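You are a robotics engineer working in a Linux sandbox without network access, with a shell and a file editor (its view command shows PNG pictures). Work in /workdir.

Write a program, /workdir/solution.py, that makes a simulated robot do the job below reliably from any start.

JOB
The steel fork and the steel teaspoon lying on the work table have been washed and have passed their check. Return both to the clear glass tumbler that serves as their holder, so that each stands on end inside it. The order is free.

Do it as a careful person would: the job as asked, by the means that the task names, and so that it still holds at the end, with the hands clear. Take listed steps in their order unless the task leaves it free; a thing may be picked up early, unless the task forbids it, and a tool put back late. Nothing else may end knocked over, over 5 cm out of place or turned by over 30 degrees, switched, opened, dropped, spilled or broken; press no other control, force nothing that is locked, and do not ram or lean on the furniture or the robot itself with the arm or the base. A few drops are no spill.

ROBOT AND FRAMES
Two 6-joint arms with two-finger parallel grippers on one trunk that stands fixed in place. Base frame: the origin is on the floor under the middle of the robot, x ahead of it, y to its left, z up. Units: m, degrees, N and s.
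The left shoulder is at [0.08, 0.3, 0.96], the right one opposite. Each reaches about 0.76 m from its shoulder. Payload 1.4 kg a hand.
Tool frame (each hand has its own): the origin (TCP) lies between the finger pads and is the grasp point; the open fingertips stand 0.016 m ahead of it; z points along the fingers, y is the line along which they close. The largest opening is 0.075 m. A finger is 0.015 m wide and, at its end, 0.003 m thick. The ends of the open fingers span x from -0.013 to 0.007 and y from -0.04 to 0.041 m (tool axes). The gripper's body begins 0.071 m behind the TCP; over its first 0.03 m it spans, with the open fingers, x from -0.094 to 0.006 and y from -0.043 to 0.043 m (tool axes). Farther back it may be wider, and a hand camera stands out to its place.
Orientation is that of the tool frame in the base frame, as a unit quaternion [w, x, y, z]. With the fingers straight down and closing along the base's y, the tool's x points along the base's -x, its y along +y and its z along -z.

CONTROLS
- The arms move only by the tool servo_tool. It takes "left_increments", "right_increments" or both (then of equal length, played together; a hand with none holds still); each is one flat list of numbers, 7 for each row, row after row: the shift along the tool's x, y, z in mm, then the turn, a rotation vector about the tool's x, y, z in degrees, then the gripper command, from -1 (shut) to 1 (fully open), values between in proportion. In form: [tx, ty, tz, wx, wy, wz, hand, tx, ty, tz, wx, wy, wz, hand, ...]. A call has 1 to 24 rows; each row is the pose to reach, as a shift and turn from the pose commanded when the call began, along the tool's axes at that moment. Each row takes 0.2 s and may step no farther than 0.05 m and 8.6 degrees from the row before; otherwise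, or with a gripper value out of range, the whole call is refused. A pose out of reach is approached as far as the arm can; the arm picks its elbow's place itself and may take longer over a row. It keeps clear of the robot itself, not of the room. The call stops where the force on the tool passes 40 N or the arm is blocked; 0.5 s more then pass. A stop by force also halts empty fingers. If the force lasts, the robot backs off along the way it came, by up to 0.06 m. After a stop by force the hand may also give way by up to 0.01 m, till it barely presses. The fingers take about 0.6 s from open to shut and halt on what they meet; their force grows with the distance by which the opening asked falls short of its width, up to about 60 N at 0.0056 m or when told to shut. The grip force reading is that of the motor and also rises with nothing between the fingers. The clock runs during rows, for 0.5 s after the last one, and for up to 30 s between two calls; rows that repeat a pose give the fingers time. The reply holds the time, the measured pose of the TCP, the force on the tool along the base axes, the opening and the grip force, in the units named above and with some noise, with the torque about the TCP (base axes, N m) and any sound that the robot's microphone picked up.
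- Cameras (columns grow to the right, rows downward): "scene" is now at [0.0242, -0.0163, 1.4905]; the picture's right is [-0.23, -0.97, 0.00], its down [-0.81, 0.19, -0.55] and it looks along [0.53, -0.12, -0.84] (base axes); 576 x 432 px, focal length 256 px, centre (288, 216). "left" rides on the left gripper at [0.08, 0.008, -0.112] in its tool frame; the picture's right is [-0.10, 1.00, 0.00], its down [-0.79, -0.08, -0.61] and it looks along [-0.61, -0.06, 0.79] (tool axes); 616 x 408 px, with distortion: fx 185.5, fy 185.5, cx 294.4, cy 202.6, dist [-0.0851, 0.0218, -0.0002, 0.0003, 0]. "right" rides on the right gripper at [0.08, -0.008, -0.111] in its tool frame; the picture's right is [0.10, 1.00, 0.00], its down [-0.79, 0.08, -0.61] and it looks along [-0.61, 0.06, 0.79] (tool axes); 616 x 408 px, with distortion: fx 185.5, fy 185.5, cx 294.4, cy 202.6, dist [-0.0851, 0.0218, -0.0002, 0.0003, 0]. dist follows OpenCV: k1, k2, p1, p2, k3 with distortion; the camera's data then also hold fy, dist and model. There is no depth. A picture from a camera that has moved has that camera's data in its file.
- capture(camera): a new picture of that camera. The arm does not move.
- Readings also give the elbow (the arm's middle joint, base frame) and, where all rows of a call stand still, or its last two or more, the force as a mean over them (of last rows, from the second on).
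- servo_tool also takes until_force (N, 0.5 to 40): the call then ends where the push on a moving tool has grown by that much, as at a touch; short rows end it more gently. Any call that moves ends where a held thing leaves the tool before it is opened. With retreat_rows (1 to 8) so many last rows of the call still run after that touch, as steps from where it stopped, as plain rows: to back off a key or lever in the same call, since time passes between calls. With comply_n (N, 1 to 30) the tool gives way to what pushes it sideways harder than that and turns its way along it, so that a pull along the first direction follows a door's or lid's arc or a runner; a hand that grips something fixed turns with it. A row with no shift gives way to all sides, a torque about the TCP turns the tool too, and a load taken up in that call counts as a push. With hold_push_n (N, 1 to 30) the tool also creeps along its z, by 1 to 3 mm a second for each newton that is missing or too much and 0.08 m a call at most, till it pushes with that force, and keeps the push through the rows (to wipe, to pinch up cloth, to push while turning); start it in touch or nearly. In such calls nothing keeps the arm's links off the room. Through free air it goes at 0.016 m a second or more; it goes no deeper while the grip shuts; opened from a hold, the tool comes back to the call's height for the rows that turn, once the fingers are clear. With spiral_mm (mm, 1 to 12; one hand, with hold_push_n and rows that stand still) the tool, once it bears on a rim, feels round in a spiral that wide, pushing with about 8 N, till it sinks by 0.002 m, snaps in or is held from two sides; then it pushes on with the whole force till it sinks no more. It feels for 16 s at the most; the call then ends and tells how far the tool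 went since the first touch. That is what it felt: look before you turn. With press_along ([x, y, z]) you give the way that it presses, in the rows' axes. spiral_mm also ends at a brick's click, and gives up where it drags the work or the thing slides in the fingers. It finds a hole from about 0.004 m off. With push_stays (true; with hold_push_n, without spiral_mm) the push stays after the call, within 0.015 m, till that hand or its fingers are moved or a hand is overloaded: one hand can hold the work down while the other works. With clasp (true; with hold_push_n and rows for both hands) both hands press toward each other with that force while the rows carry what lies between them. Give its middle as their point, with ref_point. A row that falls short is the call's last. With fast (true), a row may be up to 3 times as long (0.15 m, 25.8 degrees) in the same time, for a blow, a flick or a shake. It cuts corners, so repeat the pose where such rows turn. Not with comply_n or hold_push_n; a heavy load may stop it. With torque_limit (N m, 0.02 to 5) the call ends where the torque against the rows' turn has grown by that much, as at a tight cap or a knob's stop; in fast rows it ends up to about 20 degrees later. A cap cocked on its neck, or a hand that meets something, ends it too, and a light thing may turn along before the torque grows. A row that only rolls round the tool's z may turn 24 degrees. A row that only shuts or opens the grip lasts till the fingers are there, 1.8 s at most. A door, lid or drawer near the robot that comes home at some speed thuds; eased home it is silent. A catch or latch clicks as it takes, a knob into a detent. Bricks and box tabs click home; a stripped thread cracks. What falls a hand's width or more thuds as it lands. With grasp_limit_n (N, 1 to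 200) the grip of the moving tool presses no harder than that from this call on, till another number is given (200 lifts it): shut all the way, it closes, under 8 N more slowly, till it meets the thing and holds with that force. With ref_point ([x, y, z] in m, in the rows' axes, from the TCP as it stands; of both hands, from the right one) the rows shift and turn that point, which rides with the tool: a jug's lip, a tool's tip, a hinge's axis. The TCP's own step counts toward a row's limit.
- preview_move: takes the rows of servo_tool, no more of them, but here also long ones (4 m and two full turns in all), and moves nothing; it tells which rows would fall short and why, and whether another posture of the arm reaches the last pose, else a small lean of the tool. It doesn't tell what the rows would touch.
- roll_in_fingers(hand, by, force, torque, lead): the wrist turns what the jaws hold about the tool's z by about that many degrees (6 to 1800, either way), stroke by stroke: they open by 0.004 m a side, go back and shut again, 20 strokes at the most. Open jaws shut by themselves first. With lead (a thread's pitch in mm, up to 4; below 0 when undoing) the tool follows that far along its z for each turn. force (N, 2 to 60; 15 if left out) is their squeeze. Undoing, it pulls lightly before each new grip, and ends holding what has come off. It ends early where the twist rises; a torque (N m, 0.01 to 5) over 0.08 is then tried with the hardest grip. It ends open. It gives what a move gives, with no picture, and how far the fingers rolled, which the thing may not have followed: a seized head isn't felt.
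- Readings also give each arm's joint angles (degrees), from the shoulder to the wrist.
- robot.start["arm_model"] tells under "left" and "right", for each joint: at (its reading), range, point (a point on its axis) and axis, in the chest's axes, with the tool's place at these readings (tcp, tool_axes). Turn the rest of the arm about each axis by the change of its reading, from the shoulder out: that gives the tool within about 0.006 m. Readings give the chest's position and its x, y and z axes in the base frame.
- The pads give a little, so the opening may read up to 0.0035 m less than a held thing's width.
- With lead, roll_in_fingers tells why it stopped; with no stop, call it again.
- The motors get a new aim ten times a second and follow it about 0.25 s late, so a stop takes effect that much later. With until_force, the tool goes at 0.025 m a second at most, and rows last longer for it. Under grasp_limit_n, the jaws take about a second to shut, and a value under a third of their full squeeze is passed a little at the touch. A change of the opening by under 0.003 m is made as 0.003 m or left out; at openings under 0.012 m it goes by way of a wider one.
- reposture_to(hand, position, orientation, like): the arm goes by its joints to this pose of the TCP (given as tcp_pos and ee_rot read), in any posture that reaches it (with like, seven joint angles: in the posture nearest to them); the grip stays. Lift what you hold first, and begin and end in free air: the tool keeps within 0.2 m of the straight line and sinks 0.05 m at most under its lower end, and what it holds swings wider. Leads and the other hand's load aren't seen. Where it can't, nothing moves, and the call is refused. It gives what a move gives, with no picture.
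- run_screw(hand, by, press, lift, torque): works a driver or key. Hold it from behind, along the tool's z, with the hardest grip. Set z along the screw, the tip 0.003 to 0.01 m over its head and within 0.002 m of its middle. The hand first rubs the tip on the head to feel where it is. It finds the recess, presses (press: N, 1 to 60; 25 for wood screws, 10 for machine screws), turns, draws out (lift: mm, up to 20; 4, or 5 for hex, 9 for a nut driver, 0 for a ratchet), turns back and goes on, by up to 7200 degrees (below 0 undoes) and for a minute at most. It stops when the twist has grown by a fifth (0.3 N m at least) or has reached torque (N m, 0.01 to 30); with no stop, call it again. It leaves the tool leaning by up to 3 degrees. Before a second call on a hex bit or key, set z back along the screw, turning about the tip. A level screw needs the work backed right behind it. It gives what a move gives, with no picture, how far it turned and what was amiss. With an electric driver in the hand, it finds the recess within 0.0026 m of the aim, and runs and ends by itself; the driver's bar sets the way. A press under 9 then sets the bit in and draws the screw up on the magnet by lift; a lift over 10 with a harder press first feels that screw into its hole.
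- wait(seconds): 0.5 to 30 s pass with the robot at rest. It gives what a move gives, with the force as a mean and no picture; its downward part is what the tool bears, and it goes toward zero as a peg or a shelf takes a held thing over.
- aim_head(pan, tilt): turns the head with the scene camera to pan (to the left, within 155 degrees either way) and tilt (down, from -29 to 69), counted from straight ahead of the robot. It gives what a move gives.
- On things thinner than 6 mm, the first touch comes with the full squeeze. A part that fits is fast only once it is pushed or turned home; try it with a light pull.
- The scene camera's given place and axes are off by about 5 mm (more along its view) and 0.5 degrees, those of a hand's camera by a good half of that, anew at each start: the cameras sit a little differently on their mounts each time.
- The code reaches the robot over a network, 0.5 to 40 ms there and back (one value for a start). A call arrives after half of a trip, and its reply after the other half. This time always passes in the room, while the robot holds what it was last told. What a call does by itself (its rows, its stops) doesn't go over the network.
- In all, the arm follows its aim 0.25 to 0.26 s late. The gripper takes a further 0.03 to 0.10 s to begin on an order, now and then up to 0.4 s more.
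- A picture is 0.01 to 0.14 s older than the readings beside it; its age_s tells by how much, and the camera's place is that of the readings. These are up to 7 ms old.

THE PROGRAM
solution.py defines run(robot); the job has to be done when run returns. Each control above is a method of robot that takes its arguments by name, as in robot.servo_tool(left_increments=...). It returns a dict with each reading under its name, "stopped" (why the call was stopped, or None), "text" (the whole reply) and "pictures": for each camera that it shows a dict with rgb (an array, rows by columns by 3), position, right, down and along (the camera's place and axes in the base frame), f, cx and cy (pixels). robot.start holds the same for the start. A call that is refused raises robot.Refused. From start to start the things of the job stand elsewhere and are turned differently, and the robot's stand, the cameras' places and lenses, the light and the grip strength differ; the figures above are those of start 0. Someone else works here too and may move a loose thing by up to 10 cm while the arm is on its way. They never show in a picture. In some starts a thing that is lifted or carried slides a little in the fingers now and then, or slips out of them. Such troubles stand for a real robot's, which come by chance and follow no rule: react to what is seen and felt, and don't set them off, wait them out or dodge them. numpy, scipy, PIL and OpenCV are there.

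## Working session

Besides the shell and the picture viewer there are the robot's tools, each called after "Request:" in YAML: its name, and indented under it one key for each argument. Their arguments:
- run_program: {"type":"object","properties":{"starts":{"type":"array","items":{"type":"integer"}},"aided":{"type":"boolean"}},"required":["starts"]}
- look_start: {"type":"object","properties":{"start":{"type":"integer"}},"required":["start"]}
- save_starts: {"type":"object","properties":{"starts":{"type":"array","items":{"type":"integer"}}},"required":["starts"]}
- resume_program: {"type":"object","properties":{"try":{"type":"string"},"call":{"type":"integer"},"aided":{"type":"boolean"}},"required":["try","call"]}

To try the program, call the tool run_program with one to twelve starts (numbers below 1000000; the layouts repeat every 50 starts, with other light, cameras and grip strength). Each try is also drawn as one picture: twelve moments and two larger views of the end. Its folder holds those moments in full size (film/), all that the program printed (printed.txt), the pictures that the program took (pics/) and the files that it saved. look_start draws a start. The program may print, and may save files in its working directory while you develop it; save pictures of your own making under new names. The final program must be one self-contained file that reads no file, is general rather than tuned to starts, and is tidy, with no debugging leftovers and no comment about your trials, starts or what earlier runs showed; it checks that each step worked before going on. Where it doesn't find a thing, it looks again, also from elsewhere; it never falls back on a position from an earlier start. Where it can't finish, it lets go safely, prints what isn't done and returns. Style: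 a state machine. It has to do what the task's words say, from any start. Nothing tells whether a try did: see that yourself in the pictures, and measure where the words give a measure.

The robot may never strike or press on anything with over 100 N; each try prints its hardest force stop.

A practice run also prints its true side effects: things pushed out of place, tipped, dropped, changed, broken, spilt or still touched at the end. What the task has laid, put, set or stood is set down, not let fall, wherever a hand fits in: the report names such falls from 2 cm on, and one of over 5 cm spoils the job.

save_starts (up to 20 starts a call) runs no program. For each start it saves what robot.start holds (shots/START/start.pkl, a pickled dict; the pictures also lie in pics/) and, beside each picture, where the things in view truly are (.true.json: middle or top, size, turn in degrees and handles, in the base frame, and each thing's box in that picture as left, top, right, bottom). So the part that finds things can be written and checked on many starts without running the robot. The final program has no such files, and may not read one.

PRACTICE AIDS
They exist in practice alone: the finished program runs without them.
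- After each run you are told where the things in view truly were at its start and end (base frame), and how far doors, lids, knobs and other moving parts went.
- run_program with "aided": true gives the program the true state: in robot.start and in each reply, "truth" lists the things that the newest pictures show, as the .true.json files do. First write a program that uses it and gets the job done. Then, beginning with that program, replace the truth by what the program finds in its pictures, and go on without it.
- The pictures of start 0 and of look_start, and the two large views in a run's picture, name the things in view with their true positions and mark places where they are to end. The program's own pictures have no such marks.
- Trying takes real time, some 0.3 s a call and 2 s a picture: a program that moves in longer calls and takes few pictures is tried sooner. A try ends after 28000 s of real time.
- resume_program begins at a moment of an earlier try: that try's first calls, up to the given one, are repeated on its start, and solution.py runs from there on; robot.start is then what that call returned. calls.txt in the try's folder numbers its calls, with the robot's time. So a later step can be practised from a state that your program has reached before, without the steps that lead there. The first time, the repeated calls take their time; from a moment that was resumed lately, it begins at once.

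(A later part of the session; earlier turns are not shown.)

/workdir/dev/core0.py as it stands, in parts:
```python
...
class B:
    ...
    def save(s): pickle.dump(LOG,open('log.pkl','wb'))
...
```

```bash
cd /workdir && cat src/40_plan.py
```

```text
# ---------------------------------------------------------------- planning

HOVER = 0.032           # height over a grasp from which the hand looks, and to which it lifts
GRASP_OPENING = 0.03
RIM_GAP = 0.03          # height of the hanging head over the rim while it is aimed
EXTRA_MOVE_COST = 3.0
FAILURE_COST = 0.6
AWKWARD = 6.0           # cost of a grasp above which rarer ones are considered too


@dataclass
class Obstacles:
    """What a hand has to keep off: the table, the glass and some spheres (x, y, z, radius)."""
    glass: np.ndarray
    spheres: list

    def off_things(self, points, radii):
        gap = np.ones(points.shape[:-1])
        if self.glass is not None:
            out = flat_distance(points, self.glass) - RIM_RADIUS - 0.002
            up = points[..., 2] - RIM_Z
            gap = np.where((out > 0) & (up > 0), np.hypot(out, up), np.maximum(out, up))
        for sphere in self.spheres:
            gap = np.minimum(gap, np.linalg.norm(points - sphere[:3], axis=-1) - sphere[3])
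        return (gap - radii).min(-1)

    @staticmethod
    def off_table(points, radii):
        return (points[..., 2] - TABLE_Z - radii).min(-1)


def spheres_around(points, radius):
    return np.c_[points, np.broadcast_to(radius, len(points))]


def find_path(hand, goal_joints, obstacles, load=None):
    """The shortest of a family of arched joint paths that keeps clear."""
    body = HAND_SPHERES if load is None else np.r_[HAND_SPHERES, load]
    start = hand.joints_for(hand.commanded)[0]
    arches = np.zeros((140, 6))
    arches[:, 1:4] = np.transpose(grid([0, -4, -8, -14, -22, -32, -45], [0, -12, 12, -25, 25],
                                       [0, -15, 15, -35])) * DEG
    low, high = np.minimum(JOINT_LOW, start), np.maximum(JOINT_HIGH, start)
    low[2] = min(start[2], goal_joints[2], FOREARM_BEND + EASY_FOLD)

    def paths(arch, count):
        t = np.linspace(0, 1, count)[:, None]
        joints = start + (goal_joints - start) * t * t * (3 - 2 * t)
        return np.clip(joints + arch[..., None, :] * np.sin(math.pi * t), low, high)

    poses = hand.forward(paths(arches, 40))
    points = poses.place(body[:, :3])
    travelled = np.linalg.norm(np.diff(points, axis=1), axis=-1).mean(-1).cumsum(-1)
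    travelled = np.pad(travelled, ((0, 0), (1, 0)))
    cost, blocked = travelled[:, -1].copy(), False
    for gap, margin in ((obstacles.off_table(points, body[:, 3]), 0.035),
                        (obstacles.off_things(points, body[:, 3]), 0.04)):
        wanted = np.minimum(margin, np.minimum(
            gap[:, :1] + 0.2 * travelled, gap[:, -1:] + 0.2 * (travelled[:, -1:] - travelled)))
        lack = (wanted - gap).max(-1)
        cost += 30 * np.maximum(lack, 0)
        blocked = blocked | (lack > 0.022)
    if blocked.all():
        raise Setback(f"there is no clear way for the {hand.name} hand")
    return paths(arches[np.argmin(np.where(blocked, np.inf, cost))], 200)


@dataclass
class Grasp:
    """A pinch across the handle.

    `tool` is the tool's pose in the piece's frame with the fingertips on the table;
    `spine` is where in that frame the piece comes to lie as the fingers draw it into line.
    """
    hand: Hand
    station: float
    tool: Pose
    spine: np.ndarray
    awkwardness: float

    @classmethod
    def of(cls, hand, shape, station, tilt, bank, camera_side=1, skew=0.0):
        """Tilt turns the fingers to the camera's side, bank round the handle, skew off its line."""
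        axes = (turn_about("z", skew) @ np.diag([camera_side, -camera_side, -1.0])
                @ turn_about("x", bank) @ turn_about("y", tilt))
        depth = (shape.height(station) - FINGER_HALF_WIDTH * abs(axes[2, 0])) / -axes[2, 2]
        pinched = shape.points(station)
        tcp = pinched + (depth - FINGER_REACH) * axes[:, 2]
        spine = Pose(pinched, turn_about("z", skew)).place(shape.spine(9) - pinched)
        awkwardness = ((bank / (18 * DEG)) ** 2 + (tilt / (35 * DEG)) ** 2
                       + (skew / (20 * DEG)) ** 2 + 0.2 * (camera_side < 0))
        return cls(hand, station, Pose(tcp, axes), spine, awkwardness)

    @property
    def open_dip(self):
        """How much lower than when shut the lower of the open fingertips reaches."""
        return abs(self.tool.R[2, 1]) * (GRASP_OPENING - 0.006) / 2

    @property
    def sees_edge_on(self):
        """Whether the camera comes too low to make out the piece between the fingers."""
        return self.tool.place(CAMERA_IN_TOOL[None])[0, 2] < 0.048

    def likeness(self, other):
        """1 for the same grasp, falling to 0 for quite another."""
        angle = np.linalg.norm(rotation_vector(self.tool.R.T @ other.tool.R))
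        alike = self.hand is other.hand and self.station == other.station
        return alike * math.exp(-(angle / (10 * DEG)) ** 2)

    def shove(self, place, obstacles):
        """How far the piece would push other things as the fingers close."""
        return max(0.0, -obstacles.off_things(place.place(self.spine), 0.004))

    def cost(self, places, obstacles, margin):
        """The cost of this grasp for each place of the piece; infinite where it cannot be."""
        poses = places @ self.tool
        spare = np.minimum(self.hand.spare_reach(poses),
                           self.hand.spare_reach(poses.moved(HOVER * UP)))
        cost = np.full(len(spare), np.inf)
        near = spare > margin
        points = poses[near].place(HAND_SPHERES[:, :3])
        room = obstacles.off_things(points, HAND_SPHERES[:, 3])
        over = obstacles.off_table(points[:, FINGERTIPS:], HAND_SPHERES[FINGERTIPS:, 3])
        cost[near] = np.where((room > 0.004 + margin) & (over > 0.005),
                              np.exp(-spare[near] / 0.006) + 4 * np.exp(-room / 0.012), np.inf)
        return cost + self.awkwardness + self.sees_edge_on


@dataclass
class Hold:
    """A piece in a hand.

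    `piece` is its frame in the tool's; `give` is the tool's true frame in that of its reading.
    """
    hand: Hand
    shape: Shape
    station: float
    piece: Pose
    give: Pose

    @property
    def frame(self):
        """The piece in the frame of the tool's reading; half the droop was there at the grasp."""
        droop = rotation_vector(self.give.R)[1]
        return self.give @ Pose(np.zeros(3), turn_about("y", -droop / 2)) @ self.piece

    def points(self, points):
        return self.frame.place(points)

    def spheres(self):
        station = np.linspace(0, self.shape.length, 9)
        spine = self.points(self.shape.points(station))
        return spheres_around(spine, self.shape.width(station) / 3)


@dataclass
class Insertion:
    """The tool's poses with the head over the glass, just in it, and on its floor."""
    above: Pose
    entered: Pose
    inside: Pose
    across: np.ndarray      # the head's level shift that takes it off another piece's handle
    cost: float

    def steps(self):
        """The way down; the shift `across` comes early, while the head is still high."""
        share = np.array([0.2, 0.4, 0.6, 0.8, 1, 1])
        lead = np.minimum(share / 0.4, 1) - share
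        return [*self.above.toward(self.entered, [0.4, 1]),
                *self.entered.toward(self.inside, share).moved(lead[:, None] * self.across)]


def plan_insertion(hold, glass, standing):
    """How to stand a held piece in the glass; None if that is out of reach.

    It is to lean away from the hand, face up, which is the steepest way for it to come to rest.
    `standing` holds the spines of the pieces that are already there, counted from the rim's middle.
    """
    hand, shape = hold.hand, hold.shape
    outline = hold.points(shape.outline().reshape(-1, 3))
    tip, balance = hold.points(shape.points([0, shape.carry_at]))
    azimuth = azimuth_of(glass - hand.base)
    pitch, ahead, aside = grid(np.arange(-24, 52, 2) * DEG, spread(0.021, 0.003),
                               spread(0.012, 0.006))
    spots = glass + ahead[:, None] * level(azimuth) + aside[:, None] * level(azimuth + math.pi / 2)
    axes = aimed(azimuth, pitch)

    inside = Pose(spots - axes @ tip, axes).moved((GLASS_FLOOR_Z + 0.001 - RIM_Z) * UP)
    lowest = inside.place(hold.give.place(HAND_SPHERES[:, :3]))[..., 2] - HAND_SPHERES[:, 3]
    drop = np.maximum.reduce([RIM_Z + 0.006 - lowest[:, :4].min(-1),
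                              TABLE_Z + 0.014 - lowest.min(-1), 0 * pitch])
    inside = inside.moved(drop[:, None] * UP)
    points = inside.place(outline)
    to_wall = BORE_RADIUS - flat_distance(points, glass)
    head_room = np.where(points[..., 2] < RIM_Z - 0.035, to_wall, 1).min(-1)
    rim_room = np.where(points[..., 2] < RIM_Z + 0.004, to_wall, 1).min(-1)
    lean = np.arcsin(axes @ unit(balance - tip) @ level(azimuth))
    spare = hand.spare_reach(inside)
    cost = ((drop / 0.006) ** 2 + 3 * np.exp(-head_room / 0.005) + ((rim_room - 0.007) / 0.016) ** 2
            + ((lean - 19 * DEG) / (9 * DEG)) ** 2 + (aside / 0.02) ** 2
            + 2 * np.exp(-spare / 0.004))
    for spine in standing:      # go down where the other piece is lowest
        cost += (((spots - glass) @ level(azimuth_of(spine[-1] - spine[0])) + 0.022) / 0.011) ** 2
    cost[(drop > 0.018) | (head_room < 0.005) | (rim_room < 0.003) | (spare < 0.001)] = np.inf
    best = np.argmin(cost)

    above = Pose(spots - axes @ tip, axes).moved(RIM_GAP * UP)
    entered = above.moved(-(RIM_GAP + 0.022) * UP)
    points = entered.place(outline)
    to_wall = BORE_RADIUS - flat_distance(points, glass)
    tip_room = to_wall[:, :3].min(-1)
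    head_room = np.where(points[..., 2] < RIM_Z + 0.004, to_wall, 1).min(-1)
    spare = np.minimum(hand.spare_reach(above), hand.spare_reach(entered))
    entry_cost = (((pitch - pitch[best]) / (20 * DEG)) ** 2 + 20 * np.exp(-tip_room / 0.005)
                  + 5 * np.exp(-head_room / 0.005) + 2 * np.exp(-spare / 0.004))
    for spine, share in itertools.product(standing, (0, 0.15)):      # and past its handle
        tips = (1 - share) * points[:, :3] + share * inside[best].place(outline[:3])
        past = np.linalg.norm(tips[:, :, None] - glass - spine, axis=-1).min((1, 2))
        entry_cost += 4 * np.exp(-past / 0.005)
    entry_cost[(spare < 0.003) | (np.minimum(tip_room, head_room) < 0.006)] = np.inf
    entry = np.argmin(entry_cost)
    total = cost[best] + entry_cost[entry]
    if total == np.inf:
        return None
    across = spots[best] - spots[entry] if standing else np.zeros(3)
    return Insertion(above[entry], entered[entry], inside[best], across, total)


def stand_grasps(hand, shape, glass, standing, reserve):
    """Grasps from which this hand can stand the piece in the glass, with that step's cost.

    Grasps that would not do with the glass farther off by `reserve` cost much more.
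    """
    away = level(azimuth_of(glass - hand.base))
    for tilt in np.arange(-20, 27, 6.5) * DEG:
        grasps = [Grasp.of(hand, shape, shape.stand_at, tilt, bank * DEG) for bank in (0, -8, 8)]
        hold = Hold(hand, shape, shape.stand_at, grasps[0].tool.inverse(), IDENTITY)
        for penalty, share in enumerate((1, 0.5, 0, -1)):
            insertion = plan_insertion(hold, glass + share * reserve * away, standing)
            if insertion:
                for grasp, extra in zip(grasps, (0, 1, 1)):
                    yield grasp, insertion.cost + extra + 20 * penalty
                break


def carry_grasps(hands, shape, shifts, tilts, skews):
    """Grasps for carrying the piece level; tilts and skews are in degrees."""
    return [Grasp.of(hand, shape, shape.carry_at + shift, tilt * DEG, bank * DEG, side, skew * DEG)
            for hand, side, shift, tilt, bank, skew
            in itertools.product(hands, (1, -1), shifts, tilts, spread(50, 10), skews)]


def plan_grasp(finals, hands, shape, place, lay_places, obstacles, failed):
    """The next grasp on the cheapest way to the glass, by up to two moves on the table.

    `finals` are the grasps for standing the piece up, with their costs; grasps like those that
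    have `failed` cost more.  Returns the grasp and the place at which to lay the piece (None:
    stand it in the glass), or None if no hand can get at the piece.
    """
    def cost_here(grasp):
        return (grasp.cost(place[None], obstacles, 0.001)[0] + grasp.shove(place, obstacles) / 0.005
                + FAILURE_COST * sum(map(grasp.likeness, failed)))

    direct = [cost_here(grasp) + rest for grasp, rest in finals]
    best_cost, best = min(direct), (finals[int(np.argmin(direct))][0], None)
    if best_cost < min(rest for _, rest in finals) + EXTRA_MOVE_COST:
        return best

    carries = carry_grasps(hands, shape, [0], (-40, -30, -20, -10, 0, 12, 24), [0])
    if min(map(cost_here, carries)) > AWKWARD:
        far_reaching = carry_grasps(hands, shape, (-0.02, 0, 0.016), range(-60, 50, 10),
                                    (0, -28, 28))
        carries += sorted(far_reaching, key=cost_here)[:40]
    laying = np.array([grasp.cost(lay_places, obstacles, 0.002) for grasp in carries])
    to_go = np.min([grasp.cost(lay_places, obstacles, 0.007) + rest for grasp, rest in finals], 0)
    onward = (laying + to_go).min(1, keepdims=True, initial=np.inf)
    to_go = np.minimum(to_go, (laying + onward).min(0) + EXTRA_MOVE_COST + 0.5)
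    twist = np.abs(azimuth_of(lay_places.R[:, :, 0] @ place.R))
    to_go += 2 * flat_distance(lay_places.p, place.p) + 0.15 * twist
    for grasp, costs in zip(carries, laying + to_go):
        cost = cost_here(grasp) + costs.min(initial=np.inf) + EXTRA_MOVE_COST
        if cost < best_cost:
            best_cost, best = cost, (grasp, lay_places[np.argmin(costs)])
    return best if best_cost < np.inf else None


def plan_vantage(hand, target, distance, elevation, above, aside):
    """A pose from which the hand's camera sees a target from about this distance and elevation.

    The target then lies about `above` the way that the fingers point and `aside` to its left.
    """
    farther, flatter, raised, swing = grid(np.arange(0, 0.45, 0.01), np.arange(0, 0.65, 0.05),
                                           np.arange(0, 8, 3.5) * DEG, spread(40, 10) * DEG)
    azimuth, elevation = azimuth_of(target - hand.base) + swing, elevation * (1 - flatter)
    axes = aimed(azimuth, elevation + above - raised)
    eye = target - (distance + farther)[:, None] * aimed(azimuth + aside, elevation)[..., 2]
    poses = Pose(eye - axes @ CAMERA_IN_TOOL, axes)
    cost = ((farther / 0.05) ** 2 + (flatter / 0.25) ** 2 + (raised / (7 * DEG)) ** 2
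            + (swing / (22 * DEG)) ** 2)
    cost[hand.spare_reach(poses) < 0.004] = np.inf
    if cost.min() == np.inf:
        raise Setback(f"the {hand.name} hand cannot get a view of the glass")
    return poses[np.argmin(cost)]
```

```bash
cd /workdir && cat src/50_job.py
```

```text
# ---------------------------------------------------------------- the job

WORK_CENTRE = np.array([0.57, 0.0, TABLE_Z])    # middle of the area that the hands can reach
WORK_SPOTS = table_spots(WORK_CENTRE, 0.3, 0.48, 0.003)
GLASS_SPOTS = table_spots(WORK_CENTRE + [0.08, 0, 0], 0.3, 0.45, 0.003)

# The least scores at which a fit is believed.
RIM_SEEN, RIM_SIGHTED, RIM_SURE = 0.45, 0.35, 0.55
LYING_SEEN, LYING_SURE = 0.42, 0.52
CLOSE_SEEN, CLOSE_SURE = 0.4, 0.55
STANDING_SEEN, STANDING_SURE = 0.13, 0.35

SCOUT_VIEWS = ((0.34, 33 * DEG), (0.42, 45 * DEG))      # distance and elevation
SIGHT_VIEWS = DEG * np.array([(32, 4, 26), (36, 14, 26), (32, 8, -26)])     # see plan_vantage
TRAVEL_PACE = 0.03
GRIP_FORCE = 30
EMPTY_GAP = 0.0005
RELEASE_OPENING = 0.024
BLOCKED_LAG = 0.024         # more than the joints' friction accounts for
DEEP_ENOUGH = 0.034         # from this height a head that rests on the other piece slides home
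TIGHT_INSERTION = 8         # cost above which another grasp is worth the trouble
MAX_ATTEMPTS = 24           # at each piece
MAX_SETBACKS = 60


class Job:
    """The state machine: each state does one step, checks it, and returns the next state."""

    def __init__(self, robot):
        self.robot = robot
        self.hands = [Hand(robot, "left"), Hand(robot, "right")]
        self.tabletop = None
        self.glass = None           # middle of its rim
        self.glass_in_scene = None  # the same as the head camera has it
        self.places = {}            # of the pieces seen on the table
        self.in_glass = {}          # pose, relative to the rim, of each piece let go in the glass
        self.standing = set()       # pieces seen standing in the glass
        self.scouted = set()        # pieces that the hands' cameras have already looked for
        self.misses = []            # shapes and places at which a close look found nothing
        self.attempts = dict.fromkeys(PIECES, 0)
        self.fruitless = []         # grasps begun since a piece was last laid or stood
        self.caution = 1            # grows each time the glass proves farther off than it seemed
        self.shape = self.grasp = self.lay_place = self.hold = self.insertion = None
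        self.picked_from = None     # the tool's pose when it took hold
        self.way_out = []           # poses that lead the working hand back into free air

    def run(self):
        state, setbacks = self.rise, 0
        while state:
            try:
                state = state()
            except (Setback, self.robot.Refused) as trouble:
                print(f"Setback in step '{state.__name__}': {trouble}")
                setbacks += 1
                if setbacks < MAX_SETBACKS:
                    state = self.recover
                else:
                    state = self.give_up if setbacks == MAX_SETBACKS else self.report

    # ---- helpers

    @property
    def hand(self):
        return self.grasp.hand

    def look(self, camera):
        return View(self.robot.capture(camera=camera)["pictures"][camera])

    def hand_view(self, hand):
        view = self.look(hand.name)
        view.hide_gripper(hand)
        return view

    def spines_in_glass(self):
        return [pose.place(shape.spine(24)) for shape, pose in self.in_glass.items()]

    def obstacles(self):
        lines = [place.place(shape.spine(15)) for shape, place in self.places.items()
                 if shape is not self.shape]
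        if self.glass is not None:
            lines += [self.glass + spine for spine in self.spines_in_glass()]
        return Obstacles(self.glass, [row for line in lines for row in spheres_around(line, 0.013)])

    def travel(self, hand, joints, pace=TRAVEL_PACE):
        load = self.hold.spheres() if self.hold and self.hold.hand is hand else None
        hand.follow(find_path(hand, joints, self.obstacles(), load), pace)

    def travel_to(self, hand, pose, pace=TRAVEL_PACE):
        self.travel(hand, hand.joints_for(pose)[0], pace)

    def park(self, hand):
        if np.linalg.norm(hand.pose.p - hand.forward(hand.parked).p) > 0.03:
            self.travel(hand, hand.parked)

    def back_out(self):
        while self.way_out:
            self.hand.glide(self.way_out.pop(), pace=0.01)

    def look_closely(self, place, height_felt=False):
        """Where the working hand's camera sees the piece that is expected at this place."""
        tabletop = Tabletop(self.hand_view(self.hand), place.p, 0.06)
        fits = [tabletop.find_near(self.shape, place, height_felt)]
        if fits[0][1] < CLOSE_SURE:
            fits += [tabletop.find_near(shape, place, height_felt)
                     for shape in self.shape.turned_over()]
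        seen, score = max(fits, key=lambda fit: fit[1])
        if score < CLOSE_SEEN:
            self.misses.append((self.shape, place))
            raise Setback(f"the {self.shape.name} is not where it was seen")
        if score > CLOSE_SURE:
            self.misses = []
        return lying(*seen.p[:2], azimuth_of(seen.R[:, 0]))

    def put_down(self, tool):
        """Set the held piece on the table with the tool at this pose, and let go."""
        hover = self.hand.raised(tool, HOVER)
        self.travel_to(self.hand, hover)
        self.way_out = [hover]
        self.hand.touch_down(tool, push=0.006)
        self.hold = None
        self.hand.set_opening(RELEASE_OPENING)
        self.back_out()

    def glass_has_moved(self):
        """Look whether the rim now shows clearly somewhere else, and if so note that."""
        view = self.look("scene")
        _, here = find_rim(view, table_spots(self.glass_in_scene, 0.003, 0.003, 0.003))
        rim, score = find_rim(view, table_spots(self.glass_in_scene, 0.15, 0.15, 0.003))
        moved = score > max(RIM_SEEN, here + 0.2)
        if moved:
            self.glass = self.glass_in_scene = rim
        return moved

    def recognise(self, shapes, find, tabletop, least):
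        """The poses of those shapes that `find` sees; the better fit has first claim."""
        found, shapes = {}, list(shapes)
        while shapes:
            fits = [(*find(shape), shape) for shape in shapes]
            pose, score, shape = max(fits, key=lambda fit: fit[1] - least(fit[2]))
            if score < least(shape):
                break
            found[shape] = pose
            tabletop.explain(shape, pose)
            shapes.remove(shape)
        return found

    def study(self, tabletop, glass):
        """Note which pieces a picture shows standing in the glass, and which lie on the table."""
        def find_standing(shape):
            return tabletop.find_standing(shape, glass, self.in_glass.get(shape))

        def note_standing(shapes, least):
            found = self.recognise(shapes, find_standing, tabletop, lambda shape: least)
            for shape, pose in found.items():
                self.in_glass[shape] = pose.moved(-glass)
                self.standing.add(shape)

        note_standing(self.in_glass, STANDING_SEEN)
        tabletop.leave_out(glass)
        for shape, place in self.misses:
            if sum(flat_distance(place.p, other.p) < 0.015 for _, other in self.misses) > 2:
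                tabletop.explain(shape, place)
        lying_pieces = self.recognise(
            PIECES, lambda shape: tabletop.find_lying(shape, WORK_SPOTS), tabletop,
            lambda shape: LYING_SURE if shape in self.in_glass else LYING_SEEN)
        for shape, place in lying_pieces.items():
            self.places.setdefault(shape, place)
            self.in_glass.pop(shape, None)
            self.standing.discard(shape)
        note_standing(set(self.unseen()) - set(self.in_glass), STANDING_SURE)

    def unseen(self):
        return [shape for shape in PIECES if shape not in {*self.places, *self.standing}]

    # ---- states

    def rise(self):
        """Lift hands that hang below the table top."""
        for hand in self.hands:
            lack = TABLE_Z + 0.09 - hand.pose.p[2]
            if lack > 0.02:
                hand.glide(hand.commanded.moved([-0.01, 0, lack]), pace=0.02)
        return self.survey

    def survey(self):
        """Take the hands aside and find the glass and the pieces with the head camera."""
        for hand in self.hands:
            self.park(hand)
        self.glass, self.shape, self.places = None, None, {}
        for pan, tilt in ((0, 48), (0, 58), (20, 45), (-20, 45)):
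            self.robot.aim_head(pan=pan, tilt=tilt)
            view = self.look("scene")
            rim, score = find_rim(view, GLASS_SPOTS)
            if score > RIM_SEEN:
                self.glass = self.glass_in_scene = rim
                self.tabletop = Tabletop(view, WORK_CENTRE, 0.15)
                self.study(self.tabletop, rim)
                break
        if self.glass is None or not self.scouted.issuperset(self.unseen()):
            return self.scout
        return self.plan

    def scout(self):
        """Look with the hands' cameras, from the sides, for what the head camera did not show."""
        self.scouted.update(self.unseen())
        for (distance, elevation), hand in itertools.product(SCOUT_VIEWS, self.hands):
            target = WORK_CENTRE + [0.08, 0, 0.09] if self.glass is None else self.glass
            hand.opening = FULL_OPENING
            self.travel_to(hand, plan_vantage(hand, target, distance, elevation, 14 * DEG, 0.0))
            view = self.hand_view(hand)
            guess = find_rim(view, GLASS_SPOTS)[0] if self.glass is None else self.glass
            give, rim, score = sight_rim(view, hand.pose, guess)
            if score > RIM_SIGHTED:
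                view.pose = hand.pose @ give @ hand.pose.inverse() @ view.pose
                tabletop = Tabletop(view, rim, 0.2)
                if self.glass is None:
                    self.glass = self.glass_in_scene = rim
                    self.tabletop = tabletop
                self.study(tabletop, rim)
            self.park(hand)
            if self.glass is not None and not self.unseen():
                break
        return self.plan

    def plan(self):
        """Choose the next piece, the grasp, and whether the piece has to be laid better first."""
        waiting = [shape for shape in PIECES
                   if shape in self.places and self.attempts[shape] < MAX_ATTEMPTS]
        if not waiting:
            look_again = self.misses and self.unseen()
            self.misses = []
            return self.survey if look_again else self.finish
        self.shape = shape = waiting[0]
        self.attempts[shape] += 1
        self.scouted.discard(shape)
        obstacles = self.obstacles()
        places = lying(*grid(np.arange(0.34, 0.66, 0.03), spread(0.39, 0.03),
                             np.arange(0, 360, 15) * DEG))
        points = places.place(shape.spine(7))
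        free = ((self.tabletop.room(points).min(-1) > 0.045)
                & (obstacles.off_things(points, 0) > 0.04))
        finals = [entry for hand in self.hands for entry in stand_grasps(
            hand, shape, self.glass, self.spines_in_glass(), 0.012 * self.caution - 0.006)]
        if not finals:
            raise Setback("the glass is out of reach")
        choice = plan_grasp(finals, self.hands, shape, self.places[shape], places[free], obstacles,
                            self.fruitless)
        if choice is None:
            self.attempts[shape] += MAX_ATTEMPTS // 4
            raise Setback(f"no hand can get at the {shape.name}")
        self.grasp, self.lay_place = choice
        self.fruitless.append(self.grasp)
        return self.approach

    def approach(self):
        """Hover over the piece and find it again with the hand's camera."""
        for hand in self.hands:
            if hand is not self.hand:
                self.park(hand)
        expected = self.places[self.shape]
        self.hand.opening = GRASP_OPENING
        self.travel_to(self.hand, self.hand.raised(expected @ self.grasp.tool, HOVER))
        self.places[self.shape] = place = self.look_closely(expected)
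        as_planned = (flat_distance(place.p, expected.p) < 0.035
                      and place.R[:, 0] @ expected.R[:, 0] > math.cos(12 * DEG)
                      and self.grasp.cost(place[None], self.obstacles(), 0.0)[0] < np.inf)
        return self.pinch if as_planned else self.plan

    def pinch(self):
        """Set the fingertips on the table astride the handle, close them and lift."""
        hand, grasp, place = self.hand, self.grasp, self.places[self.shape]
        slack = 0.005 if self.lay_place is None else 0.009
        for tries_left in (2, 1, 0):
            goal = place @ grasp.tool
            self.way_out = [hand.raised(goal, HOVER)]
            hand.settle(self.way_out[0])
            hand.touch_down(goal.moved(grasp.open_dip * UP), push=0.004)
            hand.glide(hand.commanded.moved((hand.lag - 0.0025) * UP))
            if not grasp.sees_edge_on:
                felt_height = hand.pose.p[2] - goal.p[2] - grasp.open_dip
                place = self.look_closely(hand.seeming(place, felt_height), height_felt=True)
            along, across, _ = (hand.pose.p - (place @ grasp.tool).p) @ place.R
            if max(abs(along), abs(across)) < slack * (1 if tries_left else 1.6):
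                break
            if not tries_left or grasp.cost(place[None], self.obstacles(), 0.0)[0] == np.inf:
                self.places[self.shape] = place
                self.back_out()
                return self.plan
            self.back_out()

        sink = 2.3 * grasp.open_dip     # enough to overcome the joints' friction
        hand.set_opening(0.0, rows=5, sink=sink, grasp_limit_n=GRIP_FORCE)
        self.picked_from = goal
        self.hold = Hold(hand, self.shape, grasp.station - along,
                         grasp.tool.moved([along, 0, 0]).inverse(), IDENTITY)
        self.back_out()
        if hand.gap < EMPTY_GAP:
            raise Setback(f"the {self.shape.name} is not in the fingers")
        return self.sight if self.lay_place is None else self.lay

    def lay(self):
        """Lay the piece where it can be taken for standing up."""
        self.put_down(self.lay_place @ self.hold.piece.inverse())
        self.fruitless = []
        return self.survey

    def sight(self):
        """Find the rim with the holding hand's camera, which shares the fingers' errors."""
        hand, fits = self.hand, []
        for elevation, above, outward in SIGHT_VIEWS:
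            self.travel_to(hand, plan_vantage(hand, self.glass, 0.225, elevation, above,
                                              outward * hand.side))
            fits.append(sight_rim(self.hand_view(hand), hand.pose, self.glass))
            if fits[-1][2] > RIM_SURE:
                break
            if self.glass_has_moved():
                return self.sight
        give, rim, score = max(fits, key=lambda fit: fit[2])
        if score < RIM_SIGHTED:
            raise Setback("the hand's camera does not show the rim")
        self.hold.give, self.glass = give, rim
        self.insertion = plan_insertion(self.hold, rim, self.spines_in_glass())
        if self.insertion is None or self.insertion.cost > TIGHT_INSERTION * self.caution:
            self.caution += 1
            raise Setback(f"the {self.shape.name} cannot be stood in the glass from this grasp")
        return self.insert

    def insert(self):
        """Lower the head through the middle of the mouth and down to the glass's floor."""
        hand, insertion = self.hand, self.insertion
        self.travel_to(hand, insertion.above, TRAVEL_PACE / 2)
        hand.settle(insertion.above)
        if self.glass_has_moved():
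            return self.sight
        for pose in insertion.steps():
            self.way_out.append(hand.commanded)
            hand.steer(pose, pace=0.008)
            if hand.lag > BLOCKED_LAG:
                break
        if hand.lag > BLOCKED_LAG / 2:
            hand.glide(hand.commanded.toward(hand.pose, 1 - BLOCKED_LAG / 3 / hand.lag))
        tip = hand.pose.place(self.hold.points(self.shape.spine(1)))[0]
        if tip[2] - GLASS_FLOOR_Z > DEEP_ENOUGH:
            raise Setback(f"the {self.shape.name} met something on its way down")
        if hand.gap < EMPTY_GAP:
            raise Setback(f"the {self.shape.name} is no longer in the fingers")
        return self.release

    def release(self):
        """Let go, and draw the fingers off the handle."""
        hand, hold = self.hand, self.hold
        self.in_glass[self.shape] = (hand.pose @ hold.frame).moved(-self.glass)
        self.hold, self.fruitless = None, []
        self.way_out = [hand.raised(hand.commanded, up=0.06, back=0.12),
                        hand.raised(hand.commanded, up=0.015, back=0.016)]
        hand.set_opening(RELEASE_OPENING)
        self.back_out()
        return self.survey

    def recover(self):
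        """Bring the hand back into free air, and what it still holds back onto the table."""
        if self.grasp is None:
            return self.rise
        if self.hand.gap < EMPTY_GAP:
            self.hold = None
        if self.hold is None and self.hand.opening < RELEASE_OPENING:
            self.hand.set_opening(RELEASE_OPENING)
        if self.hold and not self.way_out:      # the piece may hang lower than the rim
            self.way_out = [self.hand.raised(self.hand.commanded, up=0.05, back=0.015)]
        self.back_out()
        if self.hold:
            self.put_down(self.picked_from)
        return self.survey

    def give_up(self):
        self.recover()
        return self.finish

    def finish(self):
        for hand in self.hands:
            self.park(hand)
        return self.report

    def report(self):
        for shape in PIECES:
            if shape in self.standing:
                print(f"The {shape.name} stands in the glass.")
            elif shape in self.in_glass:
                print(f"Not confirmed: the {shape.name} was put in the glass but is not seen.")
            else:
                print(f"Not done: the {shape.name} is not in the glass.")


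def run(robot):
    Job(robot).run()
```

Request:
resume_program:
  try: "059_start440"
  call: 37
  aided: true

```text
start 440: the program ran to its end; ended at 90 s after 9 calls; force stops 0; side effects: none; picture: runs/060_start440/film.png
truly, at the start (base frame, m): fork middle [0.441, 0.306, 0.911], turned 3.0 degrees; tumbler top [0.646, 0.183, 0.912], turned -47.0 degrees; teaspoon middle [0.629, 0.044, 0.907], turned -79.0 degrees; utensil drawer middle [0.556, -0.4, 0.768], slid to 0.0 (shut 0.0, open 0.34)
truly, at the end (base frame, m): teaspoon middle [0.672, -0.007, 0.907], turned -77.0 degrees; tumbler middle [0.646, 0.183, 0.946], turned -47.0 degrees; cutlery drawer middle [0.556, 0.177, 0.768], slid to 0.0 (shut 0.0, open 0.34); wire clamp lever middle [0.791, -0.263, 0.982], turned to -0.0 degrees (shut 0.0, open 155.0); wire clamp bow middle [0.792, -0.267, 1.021], slid to 0.0015 (shut 0.0, open 0.009); clip-top mustard jar middle [0.8, -0.299, 0.957], turned -76.0 degrees; wooden jar lid middle [0.8, -0.3, 1.021], turned to -0.0 degrees (shut 0.0, open 125.0); red checked tea towel middle [0.84, 0.356, 0.901], its own corners [[0.602, 0.424, 0.901], [0.604, 0.419, 0.903], [1.061, 0.44, 0.903], [1.063, 0.442, 0.901]], 54% lying open; burlap cloth middle [0.814, -0.321, 0.901], its own corners [[0.617, -0.214, 0.901], [0.767, -0.541, 0.901], [1.012, -0.428, 0.901], [0.865, -0.1, 0.901]], 100% lying open; heap of mustard middle [0.745, -0.356, 0.927]; little mustard dish middle [0.745, -0.357, 0.918], turned -91.0 degrees; utensil drawer middle [0.556, -0.4, 0.768], slid to 0.0 (shut 0.0, open 0.34)
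truly, parts that move: utensil drawer slides from 0 (shut) to 340 (open) mm: 0 at the start, 0 to 0 on the way, 0 at the end; cutlery drawer slides from 0 (shut) to 340 (open) mm: 0 at the start, 0 to 0 on the way, 0 at the end; wire clamp lever turns from 0 (shut) to 155 (open) degrees: -0 at the start, -0 to -0 on the way, -0 at the end; wire clamp bow slides from 0 (shut) to 9 (open) mm: 1.5 at the start, 1.5 to 1.5 on the way, 1.5 at the end; wooden jar lid turns from 0 (shut) to 125 (open) degrees: -0 at the start, -0 to -0 on the way, -0 at the end
1.5 [655.8  28.9 911.3] 38.6 [-2.1, 0.8, 1.0] [0.04, 0.03, -0.02]
-2.5 [656.7  28.5 911.2] 38.2 [2.1, -0.3, 1.9] [0.03, 0.08, -0.04]
-6.5 [657.9  28.5 910.8] 37.7 [-2.3, 0.5, 2.6] [0.06, 0.14, -0.02]
-10.5 [659.1  27.5 911. ] 37.1 [4.6, -1.6, 5.2] [0.03, 0.1, -0.04]
-14.5 [659.8  27.3 910.4] 36.8 [1.8, -0.7, 5.5] [0.06, 0.09, -0.02]
-18.5 [660.6  26.1 910.4] 36.3 [2.4, -0.3, 4.5] [0.0, 0.11, -0.02]
-22.5 [662.   25.6 910.1] 35.8 [3.2, -0.5, 6.0] [-0.04, 0.12, -0.04]
```

```bash
cd /workdir && cat src/20_vision.py
```

```text
# ---------------------------------------------------------------- vision

class View:
    """A picture with its camera's pose and lens."""

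    def __init__(self, picture):
        self.rgb = picture["rgb"].astype(np.float32) + 8
        axes = Rotation.from_matrix(np.c_[picture["right"], picture["down"], picture["along"]])
        self.pose = Pose(np.array(picture["position"], float), axes.as_matrix())
        self.focal = np.array([picture["f"], picture.get("fy", picture["f"])])
        self.centre = np.array([picture["cx"], picture["cy"]]) - 0.5
        self.radial = picture.get("dist", (0.0, 0.0))[:2]
        self.visible = np.ones(self.rgb.shape[:2], np.uint8)

    def pixels(self, points):
        local = (points - self.pose.p) @ self.pose.R
        flat = local[..., :2] / np.maximum(local[..., 2:], 0.005)
        square = flat[..., :1] ** 2 + flat[..., 1:] ** 2
        bend = 1 + square * (self.radial[0] + square * self.radial[1])
        return np.clip(flat * bend * self.focal + self.centre, -2000, 2000)

    @staticmethod
    def read(image, pixels):
        """The image's values at these pixels; zero outside it."""
        flat = pixels.reshape(-1, 2).astype(np.float32)
        block = np.pad(flat, ((0, 1024 - len(flat) % 1024), (0, 0))).reshape(-1, 1024, 2)
        values = cv2.remap(image, block, None, cv2.INTER_LINEAR).reshape(-1, *image.shape[2:])
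        return values[:len(flat)].reshape(pixels.shape[:-1] + image.shape[2:])

    def sample(self, image, points):
        return self.read(image, self.pixels(points))

    def scale(self, point):
        """Pixels per metre at this point."""
        return self.focal[0] / np.linalg.norm(point - self.pose.p)

    def silhouette(self, points):
        """A mask of the convex body with these corners, and of a little around it."""
        mask = np.zeros_like(self.visible)
        cv2.fillConvexPoly(mask, cv2.convexHull(self.pixels(points).round().astype(np.int32)), 1)
        return cv2.dilate(mask, disc(6))

    def hide_gripper(self, hand):
        parts = [[(x, side * (hand.gap / 2 + y), z) for x, y, z in FINGER_CORNERS]
                 for side in (1, -1)]
        for corners in parts + [PALM_CORNERS]:
            self.visible &= 1 - self.silhouette(hand.pose.place(np.array(corners)))


def disc(diameter):
    size = 2 * round(diameter / 2) + 1
    return cv2.getStructuringElement(cv2.MORPH_ELLIPSE, (size, size))


def blurred(image, sigma):
    return cv2.GaussianBlur(image, (0, 0), sigma)


def small_patches(mask, size):
    """Those connected parts of a mask that are smaller than a square of this size."""
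    _, labels, stats, _ = cv2.connectedComponentsWithStats(mask, connectivity=4)
    return (stats[:, cv2.CC_STAT_AREA] < size ** 2)[labels] & (mask > 0)


def climb(score, seeds, steps, climbers=16):
    """Improve the best of the seeds (rows of parameters); returns the winner and its score."""
    values = np.concatenate([score(part) for part in np.array_split(seeds, len(seeds) // 2000 + 1)])
    points = seeds[np.argsort(-values)[:climbers]]
    moves = np.transpose(grid(*[(0, -1, 1)] * len(steps))) * steps
    for size in (1, 1, 1, 1, 0.5, 0.5, 0.5, 0.25, 0.25):
        trials = points[:, None] + size * moves
        values = score(trials.reshape(-1, len(steps))).reshape(len(points), -1)
        points = trials[np.arange(len(points)), values.argmax(1)]
    return points[values.max(1).argmax()], values.max()


def table_spots(centre, half_x, half_y, step):
    x, y = grid(spread(half_x, step), spread(half_y, step))
    return np.c_[centre[0] + x, centre[1] + y, np.full(len(x), TABLE_Z)]


def ring(count, radius=RIM_RADIUS):
    return radius * level(np.arange(count) * math.tau / count)


class Tabletop:
    """Sorts a picture into bare table, glinting steel and large things that hide the table.

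    Within `radius` of `centre`, most of what the picture shows has to be bare table.
    """

    def __init__(self, view, centre, radius):
        self.view = view
        self.scale = scale = view.scale(centre)
        spots = table_spots(centre, radius, radius, 0.01)
        spots = spots[view.sample(view.visible, spots) > 0]
        if len(spots) < 10:
            raise Setback("the table is out of view")
        light = np.log(view.rgb)
        shade = blurred(light, 0.0006 * scale + 0.1)
        shade -= np.median(view.sample(shade, spots), 0)
        bare = (np.ptp(shade, axis=-1) < 0.12) & (np.abs(shade[..., 1]) < 0.35) & (view.visible > 0)
        for _ in range(2):
            weight = bare.astype(np.float32)
            ground = (blurred(shade * weight[..., None], 0.016 * scale)
                      / (blurred(weight, 0.016 * scale)[..., None] + 1e-4))
            contrast = np.abs(shade - ground).max(-1)
            bare &= contrast < 0.1

        close = scale > 600
        plain = ((contrast < 0.2) | (view.visible == 0)).astype(np.uint8)
        clutter = (plain == 0) | small_patches(plain, 0.12 * scale)
        covered = cv2.morphologyEx(clutter.astype(np.uint8), cv2.MORPH_OPEN,
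                                   disc((0.09 if close else 0.05) * scale))
        brim = view.pixels(centre) - view.pixels(centre - TABLE_THICKNESS * UP)
        covered |= cv2.warpAffine(covered, np.c_[np.eye(2), brim], covered.shape[::-1])
        self.table = view.visible & (1 - cv2.dilate(covered, disc(4)))
        self.unexplained = view.visible.copy()

        if close:       # fine detail tells even pale steel from its shadow
            detail = blurred(np.abs(blurred(light, 0.7) - blurred(light, 1.4)).max(-1), 0.8) + 0.001
            floor = np.maximum(1.6 * np.median(view.sample(detail, spots)),
                               0.08 * cv2.dilate(detail, disc(12)))
            self.steel = np.clip(np.log(detail / floor) / 1.4, 0, 1)
            smooth = (self.steel < 0.5) | (view.visible == 0)
            self.steel[small_patches(smooth.astype(np.uint8), 0.04 * scale)] = 1
            self.halo = 0.001 + 5 / scale
        else:
            detail = cv2.morphologyEx(shade, cv2.MORPH_GRADIENT, disc(2)).max(-1)
            self.steel = np.tanh(np.maximum(detail - 0.04, 0) / 0.2
                                 + np.maximum(contrast - 0.25, 0) / 0.4)
            self.halo = 0.001 + 2.5 / scale

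    def fit(self, shape, poses_of, seeds, steps, known, doubt):
        """The best of the poses that `poses_of` makes from rows of parameters, and its score.

        A pose scores, up to 1, by steel within its outline and none around it, less its `doubt`.
        """
        station = np.linspace(0.001, shape.length - 0.001, round(shape.length / 0.004))[:, None]
        half = shape.width(station) / 2
        inside = shape.points(station, half * [-0.95, -0.3, 0.3, 0.95]).reshape(-1, 3)
        beside = shape.points(station, (half + self.halo) * [-1, 1]).reshape(-1, 3)
        past = self.halo * np.array([[1], [1.5], [2.5]])
        ends = np.r_[-past, shape.length + past]
        beyond = shape.points(ends, shape.width(ends) * [-0.3, 0, 0.3]).reshape(-1, 3)
        steel = self.steel * known
        signs = np.dstack([(steel - np.float32(0.3) * known) / 0.7, np.ones_like(steel)])

        def score(rows):
            poses = poses_of(rows)
            filled, in_picture = self.view.sample(signs, poses.place(inside)).mean(-2).T
            spilt = (self.view.sample(steel, poses.place(beside)).mean(-1)
                     + 0.3 * self.view.sample(steel, poses.place(beyond)).mean(-1))
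            return (filled - spilt) / np.maximum(in_picture, 0.7) - doubt(rows)

        spine = shape.points(np.linspace(0.006, shape.length - 0.006, 10))
        along = self.view.sample(cv2.dilate(steel, disc(0.004 * self.scale)),
                                 poses_of(seeds).place(spine)).mean(-1)
        best, value = climb(score, seeds[np.argsort(doubt(seeds) - along)[:4000]], steps)
        return poses_of(best[None])[0], value

    def find_lying(self, shape, spots):
        """The best fit of a lying piece with its middle near one of the spots."""
        def doubt(rows):        # what lies amid other things is likely to be one of them
            return 0.15 * (self.room(lying(*rows.T).place(shape.spine(3))).max(-1) < 0.03)

        known = self.table & self.unexplained
        marks = self.view.sample(cv2.dilate(self.steel * known, disc(2)), spots)
        index, heading = grid(np.argsort(-marks)[:2000], np.arange(0, 360, 6) * DEG)
        return self.fit(shape, lambda rows: lying(*rows.T), np.c_[spots[index, :2], heading],
                        [0.002, 0.002, 1.5 * DEG], known, doubt)

    def find_near(self, shape, place, height_felt):
        """The best fit near a place; the wrist's give makes the table seem raised and sloping."""
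        def poses_of(rows):
            twist, slope = rows[:, 3:].T
            return place @ Pose(rows[:, :3], turn_about("z", twist) @ turn_about("y", slope))

        def doubt(rows):
            along, _, rise, twist, slope = rows.T
            return ((along / 0.15) ** 2 + (rise / (0.02 if height_felt else 0.08)) ** 2
                    + 0.25 * (np.cos(twist) < 0) + (slope / (30 * DEG)) ** 2)

        if height_felt:
            seeds = grid(spread(0.024, 0.004), spread(0.016, 0.002), [0.0],
                         spread(8, 2) * DEG, spread(6, 3) * DEG)
        else:
            seeds = grid(spread(0.042, 0.007), spread(0.042, 0.003), [-0.003, 0.004, 0.012, 0.022],
                         np.r_[spread(12, 3), 180 + spread(12, 3)] * DEG, [0.0])
        return self.fit(shape, poses_of, np.transpose(seeds),
                        [0.003, 0.0015, 0.003, 1.2 * DEG, 1.5 * DEG], self.table, doubt)

    def find_standing(self, shape, glass, expected):
        """The best fit of a piece with its head on the glass's floor and its handle on the rim.

        Leaning toward the camera and away from it look alike: an `expected` pose tips the scale.
        """
        tip, rest = shape.points(np.array([0.0, 0.09]))
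        chord = turn_about("y", math.atan2(tip[2] - rest[2], 0.09))

        def poses_of(rows):
            x, y, bearing, spin = rows.T
            foot = np.c_[glass[0] + x, glass[1] + y, np.full(len(x), GLASS_FLOOR_Z)]
            down = unit(foot - glass - (BORE_RADIUS - 0.002) * level(bearing))
            axes = (turn_about("z", azimuth_of(down)) @ turn_about("y", -np.arcsin(down[:, 2]))
                    @ turn_about("x", spin) @ chord)
            return Pose(foot - axes @ tip, axes)

        def doubt(rows):
            x, y, bearing, _ = rows.T
            astray = 1 + np.cos(bearing - azimuth_of(expected.R[:, 0])) if expected else 0
            return (np.hypot(x, y) / 0.04) ** 12 + 0.15 * astray

        seeds = np.transpose(grid(spread(0.03, 0.006), spread(0.03, 0.006),
                                  np.arange(0, 360, 10) * DEG, np.arange(0, 360, 45) * DEG))
        rim = self.view.pixels(glass + ring(48)).round().astype(np.int32)
        known = self.unexplained.copy()
        cv2.polylines(known, [rim], True, 0, round(self.halo * self.scale))
        return self.fit(shape, poses_of, seeds[np.hypot(*seeds.T[:2]) < 0.031],
                        [0.002, 0.002, 3 * DEG, 12 * DEG], known, doubt)

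    def room(self, points):
        """How far each point is from the table's edge and from large things on it."""
        step = 0.005
        x, y = np.meshgrid(np.arange(0, 1, step), np.arange(-0.6, 0.6, step))
        table = self.view.sample(self.table, np.stack([x, y, np.full(x.shape, TABLE_Z)], -1))
        distances = step * cv2.distanceTransform(table, cv2.DIST_L2, 5)
        return View.read(distances, (points[..., :2] + [0, 0.6]) / step)

    def explain(self, shape, pose):
        """Keep a piece that has been recognised from being taken for the other one."""
        outline = pose.place(shape.outline().reshape(-1, 3))
        for first in range(0, len(outline) - 3, 6):
            self.unexplained &= 1 - self.view.silhouette(outline[first:first + 9])

    def leave_out(self, glass):
        """Keep the glass from being taken for something that lies on the table."""
        rim = glass + ring(16)
        self.table &= 1 - self.view.silhouette(np.r_[rim, rim + (TABLE_Z - RIM_Z) * UP])


def rim_scorer(view, width):
    """A function that tells, up to 1, how much of each ring shows as a thin dark line."""
    light = blurred(np.log(view.rgb[..., :2].mean(-1)), 0.6)

    def score(rings):
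        pixels = view.pixels(rings)
        tangent = np.roll(pixels, 1, -2) - np.roll(pixels, -1, -2)
        across = width * unit(tangent[..., ::-1] * [1, -1] + 1e-9)
        line, one, other = (view.read(light, pixels + side * across) for side in (0, 1, -1))
        depth = np.minimum(one, other) - line
        return np.tanh(np.maximum(depth, -0.01) / 0.08).mean(-1)

    return score


def find_rim(view, spots):
    """The middle of the rim that fits best over one of the spots, and its score."""
    score, circle = rim_scorer(view, 2.0), ring(32)
    best, value = climb(lambda rows: score(np.insert(rows, 2, RIM_Z, 1)[:, None] + circle),
                        spots[:, :2], [0.0015, 0.0015])
    return np.r_[best, RIM_Z], value


def sight_rim(view, tool, glass):
    """Fit the rim in a hand's picture, allowing for the give in its wrist.

    Returns the tool's true pose in the frame of its reading, the rim's middle and the score.
    """
    score, circle = rim_scorer(view, 2.5), ring(48)
    away = unit((glass - view.pose.p) * [1, 1, 0])

    def unpack(rows):
        give = turn(rows[:, :3])
        return Pose(WRIST_PIVOT - give @ WRIST_PIVOT, give), glass + rows[:, 3:] * away

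    def rate(rows):
        give, middle = unpack(rows)
        seen = (tool @ give.inverse() @ tool.inverse()).place(middle[:, None] + circle)
        return score(seen) - (rows[:, 3] / 0.12) ** 2

    seeds = np.transpose(grid(spread(7.8, 0.6) * DEG, spread(9, 0.3) * DEG, [0.0],
                              spread(0.036, 0.012)))
    best, value = climb(rate, seeds, [0.2 * DEG, 0.15 * DEG, 0.8 * DEG, 0.003])
    give, middle = unpack(best[None])
    return give[0], middle[0], value
```

```bash
cd /workdir && ls runs/060_start440 && python -c "
from PIL import Image
import glob
a=Image.open(glob.glob('runs/060_start440/**/a.png',recursive=True)[0]);b=Image.open(glob.glob('runs/060_start440/**/b.png',recursive=True)[0])
w,h=a.size
o=Image.new('RGB',(w*2,h));o.paste(a,(0,0));o.paste(b,(w,0));o=o.resize((int(w*2*1.4),int(h*1.4)));o.save('dev/v.png')"
```

```text
a.png
b.png
calls.txt
film
film.png
pics
printed.txt
solution.py
```

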